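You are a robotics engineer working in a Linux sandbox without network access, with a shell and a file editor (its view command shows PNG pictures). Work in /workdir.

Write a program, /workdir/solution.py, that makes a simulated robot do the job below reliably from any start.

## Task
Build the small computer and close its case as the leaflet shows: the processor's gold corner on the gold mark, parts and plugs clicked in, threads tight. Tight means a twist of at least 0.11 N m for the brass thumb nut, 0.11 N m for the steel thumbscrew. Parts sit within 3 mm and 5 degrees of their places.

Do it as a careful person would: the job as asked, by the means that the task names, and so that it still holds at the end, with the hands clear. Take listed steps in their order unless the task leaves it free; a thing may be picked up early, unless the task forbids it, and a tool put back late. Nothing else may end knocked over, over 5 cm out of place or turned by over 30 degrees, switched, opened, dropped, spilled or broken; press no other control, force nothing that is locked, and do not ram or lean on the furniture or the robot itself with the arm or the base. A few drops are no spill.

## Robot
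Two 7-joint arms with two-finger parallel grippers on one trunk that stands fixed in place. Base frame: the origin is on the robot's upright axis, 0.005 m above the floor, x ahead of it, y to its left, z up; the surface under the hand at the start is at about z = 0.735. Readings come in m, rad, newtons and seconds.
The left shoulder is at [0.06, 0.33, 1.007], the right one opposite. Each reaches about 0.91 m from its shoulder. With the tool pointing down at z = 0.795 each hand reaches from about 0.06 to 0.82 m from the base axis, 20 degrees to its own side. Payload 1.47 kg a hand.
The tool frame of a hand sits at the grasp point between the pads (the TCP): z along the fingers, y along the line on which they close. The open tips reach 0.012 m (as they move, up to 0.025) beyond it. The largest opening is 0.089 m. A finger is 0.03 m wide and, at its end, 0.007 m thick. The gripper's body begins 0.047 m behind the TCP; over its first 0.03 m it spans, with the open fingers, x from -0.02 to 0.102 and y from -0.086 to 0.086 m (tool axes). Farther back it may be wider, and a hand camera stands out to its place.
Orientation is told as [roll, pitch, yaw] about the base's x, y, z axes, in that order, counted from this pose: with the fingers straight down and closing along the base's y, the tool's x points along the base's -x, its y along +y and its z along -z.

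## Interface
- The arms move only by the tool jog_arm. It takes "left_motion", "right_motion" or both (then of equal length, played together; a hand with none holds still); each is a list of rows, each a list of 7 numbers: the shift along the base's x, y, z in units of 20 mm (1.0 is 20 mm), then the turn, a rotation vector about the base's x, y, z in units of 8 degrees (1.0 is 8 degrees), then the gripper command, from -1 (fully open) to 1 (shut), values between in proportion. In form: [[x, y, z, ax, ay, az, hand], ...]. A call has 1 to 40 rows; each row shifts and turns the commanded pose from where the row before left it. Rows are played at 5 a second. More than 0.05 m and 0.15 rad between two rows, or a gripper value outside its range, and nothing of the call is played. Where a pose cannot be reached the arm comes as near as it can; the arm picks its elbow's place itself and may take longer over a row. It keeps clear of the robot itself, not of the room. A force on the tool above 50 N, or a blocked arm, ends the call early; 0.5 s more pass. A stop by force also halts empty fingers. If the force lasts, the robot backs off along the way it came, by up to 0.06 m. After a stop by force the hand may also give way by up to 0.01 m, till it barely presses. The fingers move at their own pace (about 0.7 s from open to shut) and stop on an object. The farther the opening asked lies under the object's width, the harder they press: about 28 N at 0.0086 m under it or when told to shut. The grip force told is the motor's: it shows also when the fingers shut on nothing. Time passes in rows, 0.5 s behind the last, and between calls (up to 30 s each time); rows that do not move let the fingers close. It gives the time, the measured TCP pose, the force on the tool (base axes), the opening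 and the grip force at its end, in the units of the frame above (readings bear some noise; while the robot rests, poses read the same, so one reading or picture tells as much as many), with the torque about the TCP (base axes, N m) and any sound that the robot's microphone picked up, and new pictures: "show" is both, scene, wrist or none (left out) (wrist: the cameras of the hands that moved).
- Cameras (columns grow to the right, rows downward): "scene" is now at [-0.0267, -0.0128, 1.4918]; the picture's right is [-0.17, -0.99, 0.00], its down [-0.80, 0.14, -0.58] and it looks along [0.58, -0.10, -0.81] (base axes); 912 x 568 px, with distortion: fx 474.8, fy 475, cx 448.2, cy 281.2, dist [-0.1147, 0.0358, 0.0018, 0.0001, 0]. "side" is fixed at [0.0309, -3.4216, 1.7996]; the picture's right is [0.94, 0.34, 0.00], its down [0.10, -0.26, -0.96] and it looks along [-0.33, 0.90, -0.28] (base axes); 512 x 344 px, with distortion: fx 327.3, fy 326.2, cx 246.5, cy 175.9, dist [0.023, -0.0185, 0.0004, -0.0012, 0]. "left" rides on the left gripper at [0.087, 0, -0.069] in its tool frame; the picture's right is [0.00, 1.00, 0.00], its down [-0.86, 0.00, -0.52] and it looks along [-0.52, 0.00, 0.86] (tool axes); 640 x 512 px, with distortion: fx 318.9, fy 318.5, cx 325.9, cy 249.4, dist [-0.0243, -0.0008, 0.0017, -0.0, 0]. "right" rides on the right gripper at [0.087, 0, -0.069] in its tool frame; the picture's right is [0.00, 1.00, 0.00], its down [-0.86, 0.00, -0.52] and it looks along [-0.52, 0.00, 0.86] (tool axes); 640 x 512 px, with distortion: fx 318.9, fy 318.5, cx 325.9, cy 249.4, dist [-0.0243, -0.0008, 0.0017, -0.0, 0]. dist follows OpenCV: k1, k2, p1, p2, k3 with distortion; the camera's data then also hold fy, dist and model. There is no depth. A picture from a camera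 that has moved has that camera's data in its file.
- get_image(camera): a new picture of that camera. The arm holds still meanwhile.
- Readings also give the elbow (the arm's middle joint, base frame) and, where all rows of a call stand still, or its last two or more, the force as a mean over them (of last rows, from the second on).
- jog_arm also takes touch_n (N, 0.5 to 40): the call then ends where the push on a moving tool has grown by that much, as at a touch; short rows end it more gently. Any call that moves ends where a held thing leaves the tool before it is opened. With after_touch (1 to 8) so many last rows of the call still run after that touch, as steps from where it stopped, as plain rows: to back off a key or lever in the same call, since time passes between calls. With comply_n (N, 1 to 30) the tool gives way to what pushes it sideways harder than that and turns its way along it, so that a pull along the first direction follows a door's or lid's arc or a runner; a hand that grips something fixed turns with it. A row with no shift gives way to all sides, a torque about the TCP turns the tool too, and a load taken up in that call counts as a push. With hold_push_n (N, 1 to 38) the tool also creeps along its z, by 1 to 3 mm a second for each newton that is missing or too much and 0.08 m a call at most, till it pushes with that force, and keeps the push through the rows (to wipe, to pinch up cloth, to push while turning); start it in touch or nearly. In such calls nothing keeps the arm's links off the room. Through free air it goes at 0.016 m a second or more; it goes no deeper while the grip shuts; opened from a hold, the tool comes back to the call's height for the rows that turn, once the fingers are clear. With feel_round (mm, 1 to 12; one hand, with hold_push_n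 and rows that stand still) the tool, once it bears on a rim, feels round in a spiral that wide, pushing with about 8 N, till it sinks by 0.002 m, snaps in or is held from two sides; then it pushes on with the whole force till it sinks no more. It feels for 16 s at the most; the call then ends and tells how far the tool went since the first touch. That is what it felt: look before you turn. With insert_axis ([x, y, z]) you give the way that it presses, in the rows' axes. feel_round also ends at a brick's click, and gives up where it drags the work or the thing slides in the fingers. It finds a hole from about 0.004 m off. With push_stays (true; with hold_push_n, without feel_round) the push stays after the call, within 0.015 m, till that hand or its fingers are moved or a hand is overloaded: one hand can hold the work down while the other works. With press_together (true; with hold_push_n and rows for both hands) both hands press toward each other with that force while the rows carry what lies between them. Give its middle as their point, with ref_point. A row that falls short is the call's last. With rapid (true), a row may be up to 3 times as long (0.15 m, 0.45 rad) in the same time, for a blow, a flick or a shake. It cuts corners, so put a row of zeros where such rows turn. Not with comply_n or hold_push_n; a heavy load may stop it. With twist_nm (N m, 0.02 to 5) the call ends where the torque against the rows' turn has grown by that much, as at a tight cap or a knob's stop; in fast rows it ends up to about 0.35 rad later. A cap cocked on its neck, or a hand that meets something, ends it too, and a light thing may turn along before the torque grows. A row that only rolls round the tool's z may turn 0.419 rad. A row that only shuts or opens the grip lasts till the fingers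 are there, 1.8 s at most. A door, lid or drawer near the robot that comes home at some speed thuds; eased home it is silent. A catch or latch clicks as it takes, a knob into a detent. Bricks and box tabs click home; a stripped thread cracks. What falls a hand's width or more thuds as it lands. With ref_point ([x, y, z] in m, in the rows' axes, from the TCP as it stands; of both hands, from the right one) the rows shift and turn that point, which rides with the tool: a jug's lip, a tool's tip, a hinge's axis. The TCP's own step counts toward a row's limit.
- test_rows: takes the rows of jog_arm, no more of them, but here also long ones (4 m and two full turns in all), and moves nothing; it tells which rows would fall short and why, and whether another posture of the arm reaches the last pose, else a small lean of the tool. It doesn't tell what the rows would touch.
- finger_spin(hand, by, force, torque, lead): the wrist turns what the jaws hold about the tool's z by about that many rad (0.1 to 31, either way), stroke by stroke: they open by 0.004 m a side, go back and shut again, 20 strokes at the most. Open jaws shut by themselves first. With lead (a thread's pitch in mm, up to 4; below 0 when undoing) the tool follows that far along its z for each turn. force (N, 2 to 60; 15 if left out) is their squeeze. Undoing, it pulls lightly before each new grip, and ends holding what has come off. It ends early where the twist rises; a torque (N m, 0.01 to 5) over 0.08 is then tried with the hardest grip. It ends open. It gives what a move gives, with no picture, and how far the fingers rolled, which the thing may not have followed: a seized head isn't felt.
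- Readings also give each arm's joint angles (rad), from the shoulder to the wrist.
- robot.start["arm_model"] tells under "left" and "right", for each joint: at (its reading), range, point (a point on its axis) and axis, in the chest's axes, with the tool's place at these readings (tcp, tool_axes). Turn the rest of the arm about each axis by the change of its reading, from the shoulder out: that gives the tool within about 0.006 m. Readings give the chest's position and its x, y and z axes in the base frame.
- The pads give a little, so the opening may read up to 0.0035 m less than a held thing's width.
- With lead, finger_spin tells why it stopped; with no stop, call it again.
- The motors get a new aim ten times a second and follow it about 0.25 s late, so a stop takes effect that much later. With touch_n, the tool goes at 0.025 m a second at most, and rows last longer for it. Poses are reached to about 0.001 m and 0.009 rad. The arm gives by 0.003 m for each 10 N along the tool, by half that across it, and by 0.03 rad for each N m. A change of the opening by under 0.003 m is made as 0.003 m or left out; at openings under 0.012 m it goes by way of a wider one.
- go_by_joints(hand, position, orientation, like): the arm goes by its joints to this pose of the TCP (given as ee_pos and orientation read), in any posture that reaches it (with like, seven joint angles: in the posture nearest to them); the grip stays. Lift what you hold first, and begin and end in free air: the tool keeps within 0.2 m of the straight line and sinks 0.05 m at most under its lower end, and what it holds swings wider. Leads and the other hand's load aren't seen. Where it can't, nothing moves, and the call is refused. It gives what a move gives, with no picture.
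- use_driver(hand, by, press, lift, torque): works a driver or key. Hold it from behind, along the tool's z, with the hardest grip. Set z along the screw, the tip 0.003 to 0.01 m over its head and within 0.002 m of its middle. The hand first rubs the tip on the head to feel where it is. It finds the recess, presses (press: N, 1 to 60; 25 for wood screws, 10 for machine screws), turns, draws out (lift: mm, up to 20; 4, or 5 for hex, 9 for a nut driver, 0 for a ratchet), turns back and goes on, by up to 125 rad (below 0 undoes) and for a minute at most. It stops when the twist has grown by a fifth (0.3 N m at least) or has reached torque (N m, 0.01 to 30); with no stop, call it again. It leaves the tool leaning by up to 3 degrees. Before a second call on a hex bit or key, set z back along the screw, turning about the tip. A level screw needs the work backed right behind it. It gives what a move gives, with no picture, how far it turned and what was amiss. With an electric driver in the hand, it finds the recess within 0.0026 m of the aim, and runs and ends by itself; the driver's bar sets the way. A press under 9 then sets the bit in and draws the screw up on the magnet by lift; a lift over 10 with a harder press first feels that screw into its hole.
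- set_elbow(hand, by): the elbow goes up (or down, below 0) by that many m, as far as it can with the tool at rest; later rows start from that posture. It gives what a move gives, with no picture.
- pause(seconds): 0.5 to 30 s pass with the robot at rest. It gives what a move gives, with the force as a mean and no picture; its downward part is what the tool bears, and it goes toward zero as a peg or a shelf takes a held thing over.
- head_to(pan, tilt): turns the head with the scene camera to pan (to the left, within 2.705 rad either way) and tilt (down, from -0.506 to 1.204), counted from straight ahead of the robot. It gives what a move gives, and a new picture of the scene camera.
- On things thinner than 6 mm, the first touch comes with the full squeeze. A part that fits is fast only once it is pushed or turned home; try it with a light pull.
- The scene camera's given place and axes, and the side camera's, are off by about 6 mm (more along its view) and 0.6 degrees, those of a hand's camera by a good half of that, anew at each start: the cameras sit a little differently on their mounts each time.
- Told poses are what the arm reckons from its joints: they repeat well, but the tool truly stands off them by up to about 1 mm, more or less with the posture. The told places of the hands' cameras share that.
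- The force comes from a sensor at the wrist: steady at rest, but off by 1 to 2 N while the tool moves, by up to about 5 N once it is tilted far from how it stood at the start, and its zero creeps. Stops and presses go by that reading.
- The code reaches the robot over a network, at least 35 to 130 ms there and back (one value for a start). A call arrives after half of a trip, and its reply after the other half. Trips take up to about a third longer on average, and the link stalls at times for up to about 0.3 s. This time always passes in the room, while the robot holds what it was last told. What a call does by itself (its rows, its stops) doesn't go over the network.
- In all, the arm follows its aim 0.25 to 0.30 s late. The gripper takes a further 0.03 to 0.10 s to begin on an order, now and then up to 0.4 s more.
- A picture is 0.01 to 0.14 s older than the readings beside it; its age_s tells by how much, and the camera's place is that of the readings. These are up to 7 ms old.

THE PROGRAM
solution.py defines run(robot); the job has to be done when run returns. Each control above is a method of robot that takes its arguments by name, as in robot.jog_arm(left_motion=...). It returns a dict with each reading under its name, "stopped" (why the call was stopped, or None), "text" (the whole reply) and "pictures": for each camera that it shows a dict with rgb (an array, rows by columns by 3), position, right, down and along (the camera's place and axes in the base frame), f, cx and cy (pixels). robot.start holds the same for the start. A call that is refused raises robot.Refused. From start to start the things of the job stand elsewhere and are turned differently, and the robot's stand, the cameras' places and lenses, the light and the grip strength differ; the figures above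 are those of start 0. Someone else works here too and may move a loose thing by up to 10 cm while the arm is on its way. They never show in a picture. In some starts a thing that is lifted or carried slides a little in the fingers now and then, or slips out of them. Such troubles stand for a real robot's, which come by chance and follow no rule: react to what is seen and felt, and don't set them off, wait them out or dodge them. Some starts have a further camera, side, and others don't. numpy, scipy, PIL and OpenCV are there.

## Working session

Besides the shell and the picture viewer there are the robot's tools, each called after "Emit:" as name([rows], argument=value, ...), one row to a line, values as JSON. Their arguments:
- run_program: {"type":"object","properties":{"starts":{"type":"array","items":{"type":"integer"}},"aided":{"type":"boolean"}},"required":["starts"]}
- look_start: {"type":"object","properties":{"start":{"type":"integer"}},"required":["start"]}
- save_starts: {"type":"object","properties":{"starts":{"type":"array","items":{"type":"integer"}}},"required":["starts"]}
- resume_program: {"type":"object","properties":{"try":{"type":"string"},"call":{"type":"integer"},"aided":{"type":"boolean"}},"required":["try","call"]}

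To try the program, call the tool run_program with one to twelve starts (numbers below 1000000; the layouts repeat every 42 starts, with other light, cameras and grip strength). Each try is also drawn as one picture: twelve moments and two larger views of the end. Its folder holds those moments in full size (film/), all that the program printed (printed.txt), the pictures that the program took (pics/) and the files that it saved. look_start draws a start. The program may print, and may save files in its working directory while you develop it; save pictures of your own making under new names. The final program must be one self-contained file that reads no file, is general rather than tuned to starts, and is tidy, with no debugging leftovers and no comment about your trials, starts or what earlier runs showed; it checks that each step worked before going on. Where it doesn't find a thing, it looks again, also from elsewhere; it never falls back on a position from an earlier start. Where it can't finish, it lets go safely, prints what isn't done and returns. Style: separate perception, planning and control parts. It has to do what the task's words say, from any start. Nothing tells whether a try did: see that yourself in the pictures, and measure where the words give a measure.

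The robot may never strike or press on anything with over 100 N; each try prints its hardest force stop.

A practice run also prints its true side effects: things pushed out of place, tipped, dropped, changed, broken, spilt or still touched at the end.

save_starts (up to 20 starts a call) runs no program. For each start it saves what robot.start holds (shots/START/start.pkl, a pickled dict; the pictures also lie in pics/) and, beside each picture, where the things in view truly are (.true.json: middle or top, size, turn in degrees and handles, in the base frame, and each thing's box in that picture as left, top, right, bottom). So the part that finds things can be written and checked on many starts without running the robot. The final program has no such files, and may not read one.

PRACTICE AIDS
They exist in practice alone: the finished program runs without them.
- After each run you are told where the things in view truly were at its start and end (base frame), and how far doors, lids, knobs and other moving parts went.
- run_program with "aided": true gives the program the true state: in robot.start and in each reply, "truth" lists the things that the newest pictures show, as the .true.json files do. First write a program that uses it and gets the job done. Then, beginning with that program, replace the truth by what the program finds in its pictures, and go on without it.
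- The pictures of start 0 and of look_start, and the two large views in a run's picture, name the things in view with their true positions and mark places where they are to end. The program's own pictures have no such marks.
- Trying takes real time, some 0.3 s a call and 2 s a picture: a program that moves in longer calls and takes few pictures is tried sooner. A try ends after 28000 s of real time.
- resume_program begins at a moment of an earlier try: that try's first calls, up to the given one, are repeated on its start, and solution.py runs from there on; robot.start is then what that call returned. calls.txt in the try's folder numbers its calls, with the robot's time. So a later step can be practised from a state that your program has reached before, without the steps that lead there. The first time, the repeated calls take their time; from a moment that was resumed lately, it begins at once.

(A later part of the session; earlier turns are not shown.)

```bash
cd /workdir && wc -l src/* && cat src/s_skills.py
```

```text
   116 src/a_geometry.py
   146 src/b_solids.py
    34 src/c0_gripper.py
   102 src/c1_shapes.py
   125 src/c2_parts.py
   211 src/d_vision.py
   138 src/e_detect.py
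   255 src/f_scene.py
    90 src/k_kinematics.py
   128 src/m_paths.py
   314 src/n_grasps.py
   158 src/r_hand.py
   502 src/s_skills.py
    28 src/t_job.py
  2347 total
LEEWAY = 1.8 * MM  # how well the height of a held part is known
TIGHT = 0.16       # N m
LEAST_STROKES, MOST_STROKES = 6, 60
CASE_GRIP, CASE_DRAW = pinch((-112, -25, 19), -Z, X, 2)[0], 0.037
BOARD_TOUCH = pinch((-78, 35, BOARD_TOP), -Z, Y, 0)[0]
CELL_ROLLS = [20 * DEG] * 22  # the round cell clicks in only one way up


class Builder:
    """The skills of the two hands. Each one checks its result and raises Failed if that is amiss."""

    def __init__(self, robot):
        readings = dict(robot.start)
        self.hands = [Hand(robot, side, readings) for side in ("left", "right")]
        self.scene = Scene(parts_in_order())
        self.planner = Planner(self.scene, self.hands)
        self.search_distances = itertools.cycle((0.38, 0.3, 0.5))
        self.case_drawn = False

    def look(self, hand):
        return hand.look(self.planner.partner(hand))

    def look_at_case(self, *hands):
        """A view by each hand, with the arms' errors taken out by the look of the case."""
        views = [self.look(hand) for hand in hands]
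        for hand, view, change in zip(hands, views, self.scene.anchor(views)):
            hand.correct(change)
            view.correct(change)
        return views

    def rise(self, hand):
        """Lifts a hand until it is clear of everything."""
        clear = self.planner.way_up(hand)
        if gap(clear, hand.aim)[0] > 0:
            hand.glide(clear, rest=0)

    def go(self, hand, *poses):
        """Brings a hand to the first pose from above, in a posture that suits the later ones too."""
        self.rise(hand)
        partner = self.planner.partner(hand)
        for making_way in ([], [hand]) if partner.part else ([], [partner], [hand, partner]):
            for other in making_way:
                self.park(other)
            route = self.planner.route(hand, poses)
            if route:
                break
        else:
            self.planner.failures.append((hand, poses[:2][-1]))
            raise Failed(f"the {hand.side} arm has no free way")
        hand.swing(*route)
        if gap(hand.aim, poses[0])[0] > 0.003:
            hand.glide(poses[0])

    def carry(self, hand, goal, then):
        """Takes the held part to a goal, from where the tool will go on through other poses."""
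        self.park(self.planner.partner(hand))
        way = self.planner.carrying(hand.part, hand.part.T, goal)
        if not way:
            return self.go(hand, goal @ hand.grip.T, *then)
        hand.glide(*(T @ hand.grip.T for T in way), pace=0.08, **({} if hand.part.meeting is None else {"touch_n": 7}))

    def is_parked(self, hand):
        return gap(hand.T, self.planner.parking(hand))[0] < 0.03

    def park(self, hand):
        if not self.is_parked(hand):
            self.rise(hand)
            hand.swing(*self.planner.route(hand, [self.planner.parking(hand)]) or ())

    def view_from(self, hand, target, sights):
        """A view from the first of some sights that the hand gets to, in a list that is empty if it gets to none."""
        self.rise(hand)
        route = self.planner.route_to_see(hand, target, sights)
        hand.swing(*route)
        return [self.look(hand)] if route else []

    def view_from_above(self, hand, target, distance):
        sights = [(bearing(180, tilt), distance + further, [bearing(side)])
                  for further in (0, 0.06) for tilt in (0, 15, 30) for side in (0, -50, 50)]
        return self.view_from(hand, target, sights)

    def view_bench(self, hand, distance=0.45):
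        """Views of the hand's half of the bench."""
        self.park(self.planner.partner(hand))
        self.rise(hand)
        hand.set_opening(0)
        inner, outer = (0.1, 0.4) if hand.side == "left" else (-0.16, -0.42)
        return [view for x, y in ((-0.17, outer), (0.14, outer), (0.19, inner), (-0.17, inner))
                for view in self.view_from_above(hand, apply(self.scene.case.T, (x, y, 0)), distance)]

    def view_case(self, hand):
        """Views of the case from all sides."""
        yaw, side, views = yaw_of(self.scene.case.T) / DEG, 1 if hand.side == "left" else -1, []
        for azimuth, tilt, toward in ((180, 30, 60), (90, 30, 0), (0, 15, 0), (-90, 15, -90), (150, 30, -135)):
            sights = [(bearing(yaw + side * azimuth, tilt * share), distance, [bearing(yaw + side * toward * share)])
                      for share in (1, 0.6) for distance in (0.27, 0.31, 0.35, 0.39)]
            views += self.view_from(hand, apply(self.scene.case.T, (0, 0.02, 0.02)), sights)
        return views

    def view_touching(self, hand):
        """A view of the case while the finger tips touch its board: it ties the camera to the fingers."""
        T = self.scene.case.T @ BOARD_TOUCH.T
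        self.park(self.planner.partner(hand))
        self.go(hand, backward(T, 0.012), T)
        touched = hand.touch(-Z * 0.02, 2.5, 0.006)
        view = self.look(hand)
        view.touch = apply(hand.T, Z * tip_reach(0)) if touched else None
        return view

    def survey(self):
        """Finds the case, calibrates both cameras on it and finds everything else."""
        left, scene = self.hands[0], self.scene
        self.park(self.hands[1])
        left.set_opening(0)
        if not any(scene.find_case(self.view_from_above(left, np.array((x, y, BENCH_HEIGHT)), 0.45))
                   for x, y in ((0.52, 0.05), (0.6, -0.05), (0.42, 0), (0.55, 0.15))):
            raise Failed("the case was not found")
        views = [view for hand in self.hands for view in self.view_bench(hand) + self.view_case(hand)]
        if not scene.calibrate(views, (7, 7, 8), (0.3, 0.3, 2)):
            raise Failed("the cameras could not be calibrated")
        if not scene.find_fixtures(views):
            views += [view for hand in self.hands for view in self.view_bench(hand, 0.55)]
            if not scene.find_fixtures(views):
                raise Failed("the hood or a holder was not found")
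        scene.calibrate(views + [self.view_touching(hand) for hand in self.hands[::-1]], 1.5, 0.2)
        for part in sorted(scene.parts, key=lambda part: -np.prod(part.bounds.half)):
            if part.T is None:
                scene.find(part, views)
            else:
                scene.orient(part, views)

    def view_round(self, part, distance):
        """Views from above on either side of the place of a part, by the nearer hand."""
        point, distance = np.r_[apply(part.T, part.middle)[:2], self.scene.level], distance + part.size
        hand = self.hands[int(point[1] < 0)]
        self.park(self.planner.partner(hand))
        self.rise(hand)
        hand.set_opening(0)
        return [view for y in (-0.2, 0.2) for view in self.view_from_above(hand, point + distance * np.array((-0.1, y, 0)), distance)]

    def search(self, part, views=()):
        """Looks for a part that is not where it was thought to be: round that place, then all over the bench."""
        part.home, part.origin = part.home or part.origin, None
        scene, views = self.scene, list(views)
        if part.T is not None:
            views += self.view_round(part, 0.33)
            if part is scene.hood and not part.home and scene.find_near(part, [flat_pose(*part.T[:2, 3], scene.level, yaw_of(part.T))], 90, views):
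                part.astray = False
                return
            if scene.find(part, views) > SURE_MERIT:
                return
        distance = next(self.search_distances)
        views += [view for hand in self.hands for view in self.view_bench(hand, distance)]
        merit = scene.find(part, views)
        if LEAST_MERIT < merit < SURE_MERIT:
            merit = scene.find(part, views + self.view_round(part, 0.24))
        part.astray = merit < LEAST_MERIT
        if part.astray:
            part.misses.clear()
            raise Failed(f"the {part.name} was not found")

    def back_off(self, hand, part, reason):
        """Gives up a grasp, and notes that it failed."""
        self.planner.failures.append((hand, hand.aim))
        part.misses.append(part.T)
        part.astray = True
        hand.jog([backward(hand.aim, APPROACH)], touch_n=7)
        raise Failed(reason)

    def grasp(self, stance, part):
        """Goes in along the fingers, shuts them and checks that they hold the part."""
        hand, T = stance.hand, stance.tool(part.T)
        hand.glide(stance.tool(part.T, 0.035), rest=0)
        if hand.touch((T - hand.aim)[:3, 3], 6, 0.02) and gap(hand.T, T)[0] > 0.003:
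            self.back_off(hand, part, "the fingers met something")
        hand.set_opening(0)
        if not max(-0.004, MM - stance.grip.width) < hand.width - stance.grip.width < 0.002:
            hand.set_opening(stance.opening)
            self.back_off(hand, part, "the fingers missed it")
        centred = twist_between(T, hand.T) * (1, 0, 1, 0, 1, 0)
        hand.part, hand.grip, hand.fumbles = part, Grip(twisted(stance.grip.T, centred), stance.grip.width), 0
        part.origin, part.home, part.fallen = part.home, None, False

    def lift(self, hand, height):
        """Lifts the held part with a light pull. If it does not come, it is on its thread already or else it is let go."""
        part, low = hand.part, hand.aim
        part.engaged = False
        if hand.jog([shift(z=height) @ low], touch_n=14)["stopped"]:
            hand.jog([low], pace=0.03)
            part.engaged = part.pitch and self.scene.is_in_place(part, 0.008, 0.4)
            if not part.engaged:
                hand.let_go(min(hand.width + 0.008, WIDEST))
                self.back_off(hand, part, f"the {part.name} is caught")

    def pick(self, part, plan):
        """Picks a part up after a close look, in the stance that `plan` gives; tells that stance."""
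        views = []
        for least_support in (0.46, 0.42, 0, 0):
            if part.T is None or part.astray:
                self.search(part, views)
            stance, planned = plan(), part.T
            if stance is None:
                part.astray = True
                raise Failed(f"the fingers have no room to take the {part.name}")
            hand, T = stance.hand, stance.tool(part.T)
            log("  pick", hand.side, [*part.grips, *part.spare_grips, stance.grip].index(stance.grip), "cost %.2f width %.1f open %.1f" % (stance.cost, stance.grip.width * 1e3, stance.opening * 1e3), pp(T))  #DEV
            self.rise(hand)
            hand.set_opening(stance.opening)
            self.go(hand, backward(T, APPROACH), T, *stance.later)
            views = [self.look(hand)]
            part.astray = self.scene.follow_resting(part, views) <= least_support * (not part.home)
            if not part.astray and np.all(np.less(gap(planned, part.T), (0.004, 0.15))):
                self.grasp(stance, part)
                self.lift(hand, 0.01 if stance.later else 0.03)
                return stance
        raise Failed(f"it could not be told where the {part.name} lies")

    def lay_down(self, hand):
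        """Lowers the held part until it touches, and lets it go."""
        hand.touch(-Z * 0.25, 2.5, 0.008)
        hand.let_go(min(hand.grip.width + 0.014, WIDEST))
        hand.jog([backward(hand.aim, APPROACH)], touch_n=7)

    def set_aside(self, hand):
        """Lays the held part down in a free place on the bench, or where it is if it cannot be taken there."""
        part, T = hand.part, None
        if self.planner.is_free(part):
            self.rise(hand)
            T = self.planner.free_place(hand)
        if T is not None:
            log("  set aside", pp(T))  #DEV
            self.go(hand, shift(z=0.015) @ T, T)
        self.lay_down(hand)
        part.astray, part.fallen, part.origin = True, T is None, None

    def draw_case(self):
        """Slides the case a little toward the robot, by its front wall."""
        hand, case = self.hands[1], self.scene.case
        T, self.case_drawn = case.T @ CASE_GRIP.T, True
        log("  draw case")  #DEV
        self.rise(hand)
        hand.set_opening(0.014)
        self.go(hand, backward(T, 0.035), T)
        self.look_at_case(hand)
        if not hand.touch((T - hand.aim)[:3, 3], 6, 0.02):
            hand.set_opening(0)
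            hand.jog([case.T @ shift(x=-CASE_DRAW) @ CASE_GRIP.T], pace=0.02)
            hand.ease()
            self.scene.move(case, case.T @ shift(x=(hand.T - T)[:3, 3] @ case.T[:3, 0]))
            hand.set_opening(0.014)
        hand.glide(backward(hand.aim, APPROACH))
        self.scene.follow(case, self.view_case(hand), (2, 2, 0), (0, 0, 0.7))

    def make_room(self, part):
        """Moves the case or the hood if it stands too close to a part, and the screws if they would lie too close to the closed case."""
        scene, planner, hood = self.scene, self.planner, self.scene.hood
        for other in scene.parts[-2:] if part is hood else [part]:
            if other.T is None or other.astray:
                self.search(other)
            if scene.is_behind_case(other) and not (self.case_drawn or hood.seated) and planner.picking_cost(other, hood.T) > DESPERATE_COST:
                self.draw_case()
            if part is hood:
                cost = planner.picking_cost(other, scene.case.T @ hood.seat)
                if cost > SET_ASIDE_COST + 1 or cost > CRAMPED_COST and cost > planner.picking_cost(other, hood.T) + 1:
                    any_grip = dict.fromkeys(planner.costs_to_seat(other), 0)
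                    self.set_aside(self.pick(other, lambda: planner.picking(other, any_grip)).hand)
            elif not hood.seated and hood.placed.distance(part.T[:3, 3]) < 0.12:
                if planner.picking_cost(part, hood.T) > max(CRAMPED_COST - 1, planner.picking_cost(part, shift(y=-1) @ hood.T) + 1):
                    stance = self.pick(hood, planner.hood_removal)
                    self.park(planner.partner(stance.hand))
                    stance.hand.glide(*stance.later, pace=0.08)
                    self.lay_down(stance.hand)

    def see_held(self, hand, views):
        """Finds how the part sits in the fingers, if the views show that; the cell mirrors its surroundings and cannot be told there."""
        if hand.part.shape is not CELL:
            self.scene.follow(hand.part, views, (1, 0.4, 1), (0.5, 2, 0.5), hand.T @ shift(z=0.015))
        hand.grip = Grip(inverse(hand.part.T) @ hand.T, hand.grip.width)

    def hand_over(self, giver, costs):
        """Passes the held part to the other hand, or sets it aside if that cannot take it."""
        part, taker = giver.part, self.planner.partner(giver)
        self.see_held(giver, [self.look(giver)])
        takings = sorted(self.planner.takings(part, giver, giver.grip, costs), key=lambda taking: taking.cost)[:6]
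        meetings = [(*self.planner.meeting(giver, taking), taking) for taking in takings]
        meeting, cost, taking = min(meetings, key=lambda option: option[1] + option[2].cost, default=(None, np.inf, None))
        if not np.isfinite(cost):
            return self.set_aside(giver)
        log("  hand over", (*part.grips, *part.spare_grips).index(taking.grip), "cost %.2f + %.2f" % (taking.cost, cost), pp(meeting @ giver.grip.T), pp(taking.tool(meeting)))  #DEV
        self.carry(giver, meeting, [meeting @ giver.grip.backed(APPROACH)])
        self.rise(taker)
        taker.set_opening(taking.opening)
        later = self.planner.carrying(part, part.T, self.scene.case.T @ part.seat)
        self.go(taker, taking.tool(part.T, 0.035) @ shift(z=-0.075), *map(taking.tool, [part.T, *later]))
        taker.glide(taking.tool(part.T, 0.035))
        if part.shape is not CELL:
            self.scene.follow(part, [self.look(taker)], 1.2, 1.5)
        self.grasp(taking, part)
        giver.let_go(min(giver.grip.width + GIVING_SLACK, WIDEST))
        giver.jog([backward(giver.aim, 2 * APPROACH)])

    def line_up(self, hand, place):
        """Brings the held part close over its place in the case, as both cameras see it."""
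        part, watcher = hand.part, self.planner.partner(hand)
        self.rise(watcher)
        watcher.set_opening(0)
        watcher.swing(*self.planner.route_to_watch(hand))
        log("  watch", "NOWATCH" * int(self.is_parked(watcher)))  #DEV
        for _ in range(3):
            self.see_held(hand, self.look_at_case(hand, watcher))
            error = twist_between(self.scene.case.T @ place, part.T)
            log("  over seat", tw(self.scene.case.T @ place, part.T))  #DEV
            if np.hypot(*error[:2]) < 0.003 and np.linalg.norm(error[3:5]) < 3 * DEG:
                break
            hand.glide(shift(z=part.depth + HOVER) @ self.scene.case.T @ place @ hand.grip.T)
        hand.glide(shift(z=part.depth + 0.002) @ self.scene.case.T @ place @ hand.grip.T, pace=0.02, rest=2)

    def lower(self, hand, seat, zero):
        """Lowers the held part until it rests in its seat. Where it sticks it is wiggled ever wider; past the rim it is also pushed."""
        part, home = hand.part, seat @ hand.grip.T
        rim, floor = home[2, 3] + part.depth - LEEWAY, home[2, 3] + part.rest + part.drop + LEEWAY
        lowest, free = np.inf, True
        for radius in np.array((0, 0.6, 1.2, 1.8, 2.6)) * MM:
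            if radius:
                hand.wiggle(shift(z=(hand.T - home)[2, 3]) @ home, radius)
                free, lowest = hand.T[2, 3] < lowest - 0.8 * MM, min(lowest, hand.T[2, 3])
                log("  wiggled %.1f" % (radius * 1e3), tw(seat, part.T), hand._reading("moment"))  #DEV
                hand.ease()
            if free and lowest > floor:
                hand.touch(Z * ((home - hand.T)[2, 3] - 0.003), 3, 0.006 + part.depth / 20)
                lowest = min(lowest, hand.T[2, 3])
                log("  down?", tw(seat, part.T))  #DEV
            if part.clicks and lowest < rim + MM * bool(radius):
                lowest = min(lowest, self.press(hand, zero, home[2, 3] - 0.002, 22))
            if hand.clicked or lowest < floor and (radius > MM or lowest < rim and part.meeting is None):
                return
        hand.glide(shift(z=part.depth + HOVER) @ home, pace=0.03)
        raise Failed(f"the {part.name} did not go into its seat")

    def press(self, hand, zero, floor, most):
        """Presses down, harder step by step, until there is a click or the tool has sunk to a height; tells how low it got."""
        force = 7
        while force <= most and not hand.clicked and hand.T[2, 3] > floor:
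            before = hand.T[2, 3]
            hand.bear_down(force, zero)
            log("    pressed", force, hand.force - zero, hand._reading("moment"), "sank %.1f" % ((before - hand.T[2, 3]) * 1e3), "over floor %.1f" % ((hand.T[2, 3] - floor) * 1e3), hand.clicked)  #DEV
            force += 5 * (hand.T[2, 3] > before - 1.2 * MM)
        lowest = hand.T[2, 3]
        hand.ease()
        return lowest

    def roll(self, hand, seat, angle):
        """Turns the cell by an angle in its holder."""
        middle = seat @ shift(*hand.part.middle)
        upright = min((seat @ grip.T for grip in hand.part.grips[2:]), key=lambda T: gap(T, hand.T)[1])
        back, forth = (middle @ turn(X * side * angle / 2) @ inverse(middle) @ upright for side in (-1, 1))
        hand.set_opening(0.012)
        hand.glide(back, rest=0)
        if not hand.clicked:
            hand.set_opening(0)
            hand.glide(shift(z=0.004) @ back, shift(z=0.004) @ forth)

    def click_in(self, hand, seat, zero):
        """Presses the held part home and tells whether it clicked. If it did not, it must rest squarely in its seat."""
        part = hand.part
        for angle in itertools.takewhile(lambda _: not hand.clicked, [0] + CELL_ROLLS * (part.shape is CELL)):
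            if angle:
                self.roll(hand, seat, angle)
            self.press(hand, zero, hand.T[2, 3] - 0.006, part.most)
        if not hand.clicked:
            part.T = resting = shift(z=part.rest) @ seat
            self.see_held(hand, [self.look(each) for each in self.hands])
            if np.any(np.greater(gap(resting, part.T), (0.0025, 3.5 * DEG))):
                self.lift(hand, part.depth)
                raise Failed(f"the {part.name} stuck aslant in its seat")
        return hand.clicked

    def withdraw(self, hand, part):
        """Lifts the opened fingers off a part. A plug's lead may hang on them, so they first slide out from under it."""
        if part.meeting is None:
            return hand.glide(shift(z=0.04) @ hand.aim, pace=0.05)
        low = hand.aim
        for x, y in ((-20, 0), (-35, 0), (-35, -6), (10, 0), (-45, 0)):
            hand.jog([shift(*self.scene.case.T[:3, :3] @ (x, y, 3) * MM) @ low], touch_n=7)
            if not hand.touch(Z * 0.06, 4, 0.025):
                return
            hand.jog([shift(z=low[2, 3] - hand.aim[2, 3]) @ hand.aim], touch_n=7)
        raise Stuck("the lead is caught on the fingers")

    def press_home(self, part):
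        """Clicks in a part that rests in its seat, with the finger tips on its top; tells whether it clicked."""
        stance = self.planner.pressing(part)
        if stance is None:
            return False
        hand, T = stance.hand, stance.tool(self.scene.case.T @ part.seat)
        self.rise(hand)
        hand.set_opening(stance.grip.width)
        self.go(hand, shift(z=0.012) @ T, T)
        zero, hand.clicked = hand.force, False
        hand.touch(-Z * 0.015, 3, 0.01)
        log("  top at", tw(T, hand.T))  #DEV
        if (hand.T - T)[2, 3] < part.rest + 2 * LEEWAY:
            self.press(hand, zero, hand.T[2, 3] - 0.007, part.most)
        hand.glide(shift(z=0.03) @ hand.aim, pace=0.05)
        return hand.clicked

    def screw_down(self, hand, seat):
        """Starts the thread, then turns stroke by stroke with a new grip on its axis; tells whether it ran down and ended tight."""
        part, start, angles = hand.part, hand.part.T, np.linspace(0, STROKE, 15)
        self.park(self.planner.partner(hand))
        hand.jog([hand.loaded(start @ turn(-Z * angle) @ hand.grip.T, 3 * Z) for angle in angles])
        hand.ease()
        log("  started", tw(seat, part.T))  #DEV
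        axes = [facing(seat[:3, 2], side * hand.T[:3, 0], seat[:3, 3]) for side in (1, -1)]
        axis, grip = min(itertools.product(axes, part.grips), key=lambda pair: gap(pair[0] @ pair[1].T, hand.T)[1] + 0.01 * pair[1].cost)
        arc, stops = [axis @ turn(Z * angle) @ grip.T for angle in angles], []
        log("  centre by", tw(hand.T, arc[0]))  #DEV
        while len(stops) < MOST_STROKES and stops[-2:] != [True, True]:
            hand.set_opening(grip.width + 0.008)
            hand.glide(*(T for T in arc if gap(T, arc[-1])[1] < gap(hand.T, arc[-1])[1]), rest=0)
            hand.set_opening(0)
            m0 = hand._reading("moment")  #DEV
            stops.append(hand.jog(arc[-2::-1], rest=0, twist_nm=TIGHT)["short"])
            log("  stroke", len(stops), stops[-1], "turned %.2f" % gap(hand.T, arc[-1])[1], "F", hand.force, "M", m0, hand._reading("moment") - m0)  #DEV
        hand.let_go(grip.width + 0.008)
        return LEAST_STROKES * (not part.engaged) < len(stops) < MOST_STROKES

    def check_seat(self, part, place):
        """Whether a part that was let go is seen to lie in its place."""
        views = self.look_at_case(*(hand for hand in self.hands if not self.is_parked(hand)))
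        part.T = self.scene.case.T @ place
        support = self.scene.follow(part, views, 1, 1)
        log("  RESULT", part.name, tw(self.scene.case.T @ place, part.T))  #DEV
        return support > 0.4 and self.scene.is_in_place(part)

    def put_in(self, stance):
        """Sets the held part into its seat, fastens it there and checks that."""
        hand, part, case = stance.hand, stance.hand.part, self.scene.case
        place = part.seat @ stance.twin
        log("  seat", "cost %.2f open %.1f" % (stance.cost, stance.opening * 1e3), pp(case.T @ place @ hand.grip.T))  #DEV
        if not part.engaged:
            self.carry(hand, shift(z=part.depth + HOVER) @ case.T @ place, [stance.tool(case.T @ part.seat), *stance.later])
            self.line_up(hand, place)
        seat, zero, hand.clicked, part.origin = case.T @ place, hand.force, False, ("case", shift(z=part.rest / 2) @ place)
        if not part.engaged:
            self.lower(hand, seat, zero)
        log("  FELT", part.name, tw(seat, part.T))  #DEV
        part.seated = self.screw_down(hand, seat) if part.pitch else part.clicks and self.click_in(hand, seat, zero)
        hand.let_go(min(stance.opening, hand.grip.width + 0.012))
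        self.withdraw(hand, part)
        in_place = self.check_seat(part, place)
        if not part.rest:
            part.seated = in_place
        elif part.clicks and not hand.clicked:
            part.seated = False
            part.seated = self.press_home(part)
        if not part.seated:
            part.astray = part.fallen = True
            raise Failed(f"the {part.name} is not fast in its seat")
        self.park(self.planner.partner(hand))

    def take_stock(self, part):
        """Makes sure of what the hands hold after a failure, and of where a part is."""
        for hand in self.hands:
            if hand.part:
                hand.fumbles += 1
                hand.set_opening(0)
                self.lift(hand, 0.01)
            if hand.part and (hand.part is not part or hand.fumbles > 2 and self.planner.is_free(part)):
                self.set_aside(hand)
        if not part.seated and (part.T is None or part.astray):
            self.search(part)
            part.seated = not part.rest and self.scene.is_in_place(part)

    def bring_in(self, part):
        """Takes a part to its seat, from where it lies or from the hand that has it."""
        if not any(hand.part for hand in self.hands):
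            self.make_room(part)
        costs = self.planner.costs_to_seat(part)
        for _ in range(5):
            hand = next((hand for hand in self.hands if hand.part), None) or self.pick(part, lambda: self.planner.picking(part, costs)).hand
            stance = self.planner.seating(part, hand, hand.grip)
            if stance:
                return self.put_in(stance)
            self.hand_over(hand, costs)
        raise Failed(f"no grip was found that can seat the {part.name}")

    def install(self, part):
        self.take_stock(part)
        if not part.seated:
            self.bring_in(part)
        part.home, part.astray = ("case", self.scene.nearest_place(part)), False
        self.scene.move(self.scene.case, self.scene.case.T)
        self.planner.failures.clear()

    def stand_clear(self):
        """Lays down whatever is still held and takes both hands away."""
        for hand in self.hands:
            if hand.part:
                self.set_aside(hand)
        for hand in self.hands:
            self.park(hand)
```

```bash
cd /workdir && cat src/r_hand.py src/t_job.py
```

```text
# ======================================================================================
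# Control: the hands, and the skills built from their moves
# ======================================================================================

TOOL_DOWN = pose(np.diag([-1.0, 1.0, -1.0]))


class Failed(Exception):
    """A step did not work out."""


class Refusal(Failed):
    """The robot would not make a move."""


class Stuck(Exception):
    """A hand cannot get free, so the arms must not move any more."""


class Hand:
    """One arm with its gripper and camera. Both hands share the robot's latest readings."""

    def __init__(self, robot, side, readings):
        self.robot, self.side, self.readings = robot, side, readings
        chest = pose(Rotation.from_matrix(np.array(readings["chest axes"]).T).as_matrix(), readings["chest position"])
        self.kinematics = Kinematics(robot.start["arm_model"][side], chest)
        self.mount, self.error = np.eye(4), np.eye(4)
        self.aim, self.opening = self.T, self.width
        self.part, self.grip, self.fumbles = None, None, 0
        self.clicked, self.trail = False, collections.deque(maxlen=8)

    def _reading(self, name):
        return np.array(self.readings[f"{self.side}_{name}"], float)

    @property
    def T(self):
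        told = pose(Rotation.from_euler("xyz", self._reading("orientation")).as_matrix(), self._reading("ee_pos"))
        return self.error @ told @ TOOL_DOWN

    @property
    def joints(self):
        return self._reading("joint angles")

    @property
    def force(self):
        return self._reading("force")

    @property
    def width(self):
        return float(np.clip(self._reading("width"), 0, WIDEST))

    @property
    def load(self):
        """The box round the held part, in the tool's frame."""
        return self.part.bounds.at(inverse(self.grip.T)) if self.part else None

    @property
    def placed(self):
        return gripper_shape(self.width + bool(self.part) * MM).at(self.T)

    def correct(self, change):
        """Takes in by how much the tool truly stands off its reading; that holds until the arm swings elsewhere."""
        self.error, self.aim = rigid(change @ self.error), rigid(change @ self.aim)
        if self.part:
            self.part.T = self.T @ inverse(self.grip.T)

    def _call(self, control, aim=None, **arguments):
        """Runs a control. The robot goes on from `aim`, or from where the tool is if the call ended early."""
        try:
            reply = getattr(self.robot, control)(**arguments)
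        except self.robot.Refused as refusal:
            log("REFUSED", self.side, control, self.joints, {k: np.array(v) for k, v in arguments.items()}, self.readings["left_joint angles"], self.readings["right_joint angles"])  #DEV
            raise Refusal(f"the robot refused a move: {refusal}") from refusal
        self.readings.update(reply)
        reply["short"] = bool(reply["stopped"]) or any("out of reach" in name for name in reply)
        self.aim = self.T if aim is None or reply["short"] else aim
        if self.part:
            self.part.T = self.T @ inverse(self.grip.T)
        heard = str(reply.get("heard"))
        self.clicked = heard.rfind("snap") > heard.rfind("pop") or self.clicked and "pop" not in heard
        log_call(self, control, aim, arguments, reply)  #DEV
        if self.part and self.width < max(0.5 * MM, self.grip.width - 6 * MM):
            self.part.astray, self.part.fallen, self.part = True, True, None
            raise Failed("it slipped out of the fingers")
        return reply

    def jog(self, targets, pace=0.2, rest=1, **options):
        """Moves straight through the poses at a pace in m/s, then rests for some rows."""
        grip, rows, before = float(np.clip(1 - self.opening / (WIDEST / 2), -1, 1)), [], self.aim
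        for T in targets:
            step = step_between(before, T)
            count = int(np.ceil(max(np.linalg.norm(step[:3]) / (0.2 * pace), np.linalg.norm(step[3:]) / 0.12, 1e-6)))
            rows += [[*(step / count / np.repeat((0.02, 8 * DEG), 3)).tolist(), grip]] * count
            before = T
        rows += [[0.0] * 6 + [grip]] * rest
        for first in range(0, len(rows), 40):
            reply = self._call("jog_arm", before, **{f"{self.side}_motion": rows[first:first + 40]}, **options)
            if reply["short"]:
                break
        return reply

    def glide(self, *targets, **options):
        """Moves straight through free air."""
        if self.jog(targets, **options)["short"]:
            raise Failed(f"the {self.side} hand was stopped on its way")

    def swing(self, *route, halvings=4):
        """Goes through postures by the joints. With a load the robot refuses some wide swings; those are made in halves."""
        for joints in route:
            self.correct(inverse(self.error))
            start, T = self.joints, self.kinematics.forward(joints)[0][0]
            orientation = Rotation.from_matrix((T @ TOOL_DOWN)[:3, :3]).as_euler("xyz")
            try:
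                if self._call("go_by_joints", T, hand=self.side, position=T[:3, 3].tolist(),
                              orientation=orientation.tolist(), like=joints.tolist())["short"]:
                    raise Failed(f"the {self.side} arm was stopped on its way")
                self.trail.append(start)
            except Refusal:
                if not halvings:
                    raise
                self.swing((start + joints) / 2, joints, halvings=halvings - 1)

    def touch(self, step, force, pace):
        """Goes on by a step, up to a touch; tells whether there was one."""
        return self.jog([shift(*step) @ self.aim], pace, touch_n=force)["short"]

    def loaded(self, T, force):
        """The aim at which the springy arm stands at a pose with that much more force on the tool."""
        return stepped(T, -self.kinematics.give(self.joints) @ force)

    def wiggle(self, T, radius):
        """Circles round a pose, out to a radius and back, while pressing down lightly."""
        ways = [min(1, 3 * share, 3 - 3 * share) * bearing(1080 * share) for share in np.linspace(0, 1, 25)]
        self.jog([self.loaded(shift(*radius * way) @ T, 3.5 * Z - 1.5 * way) for way in ways], rest=2)

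    def bear_down(self, force, zero):
        """Presses straight down with about that force."""
        self.jog([self.loaded(self.aim, force * Z + zero - self.force)], pace=0.02, rest=2)

    def ease(self):
        """Takes all force off without moving."""
        self.jog([self.T], pace=0.04, rest=2)

    def set_opening(self, opening):
        if abs(opening - self.opening) > MM:
            self.opening = opening
            self.jog([])

    def let_go(self, opening):
        self.part = None
        self.set_opening(opening)

    def look(self, partner):
        picture = self.robot.get_image(camera=self.side)["pictures"][self.side]
        view = View(picture, self.mount, Shape.join([self.placed, partner.placed]))
        view.told = self.error @ view.told
        save_view(view, self)  #DEV
        return view
ATTEMPTS = 10


def persist(skill, *arguments):
    """Tries a skill until it works; if it never does, the last failure stands."""
    for attempts_left in reversed(range(ATTEMPTS)):
        try:
            return skill(*arguments)
        except Failed:
            log("FAILED", traceback.format_exc(0).strip())  #DEV
            if not attempts_left:
                raise


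def run(robot):
    builder = Builder(robot)
    try:
        try:
            persist(builder.survey)
            for part in builder.scene.parts:
                persist(builder.install, part)
        except Failed as failure:
            print(f"Gave up, as {failure}.")
        persist(builder.stand_clear)
    except (Failed, Stuck) as failure:
        print(f"The hands stay where they are, as {failure}.")
    missing = [part.name for part in builder.scene.parts if not part.seated]
    print(f"Not done: {', '.join(missing)}." if missing else "The computer is built and its case is closed.")
```

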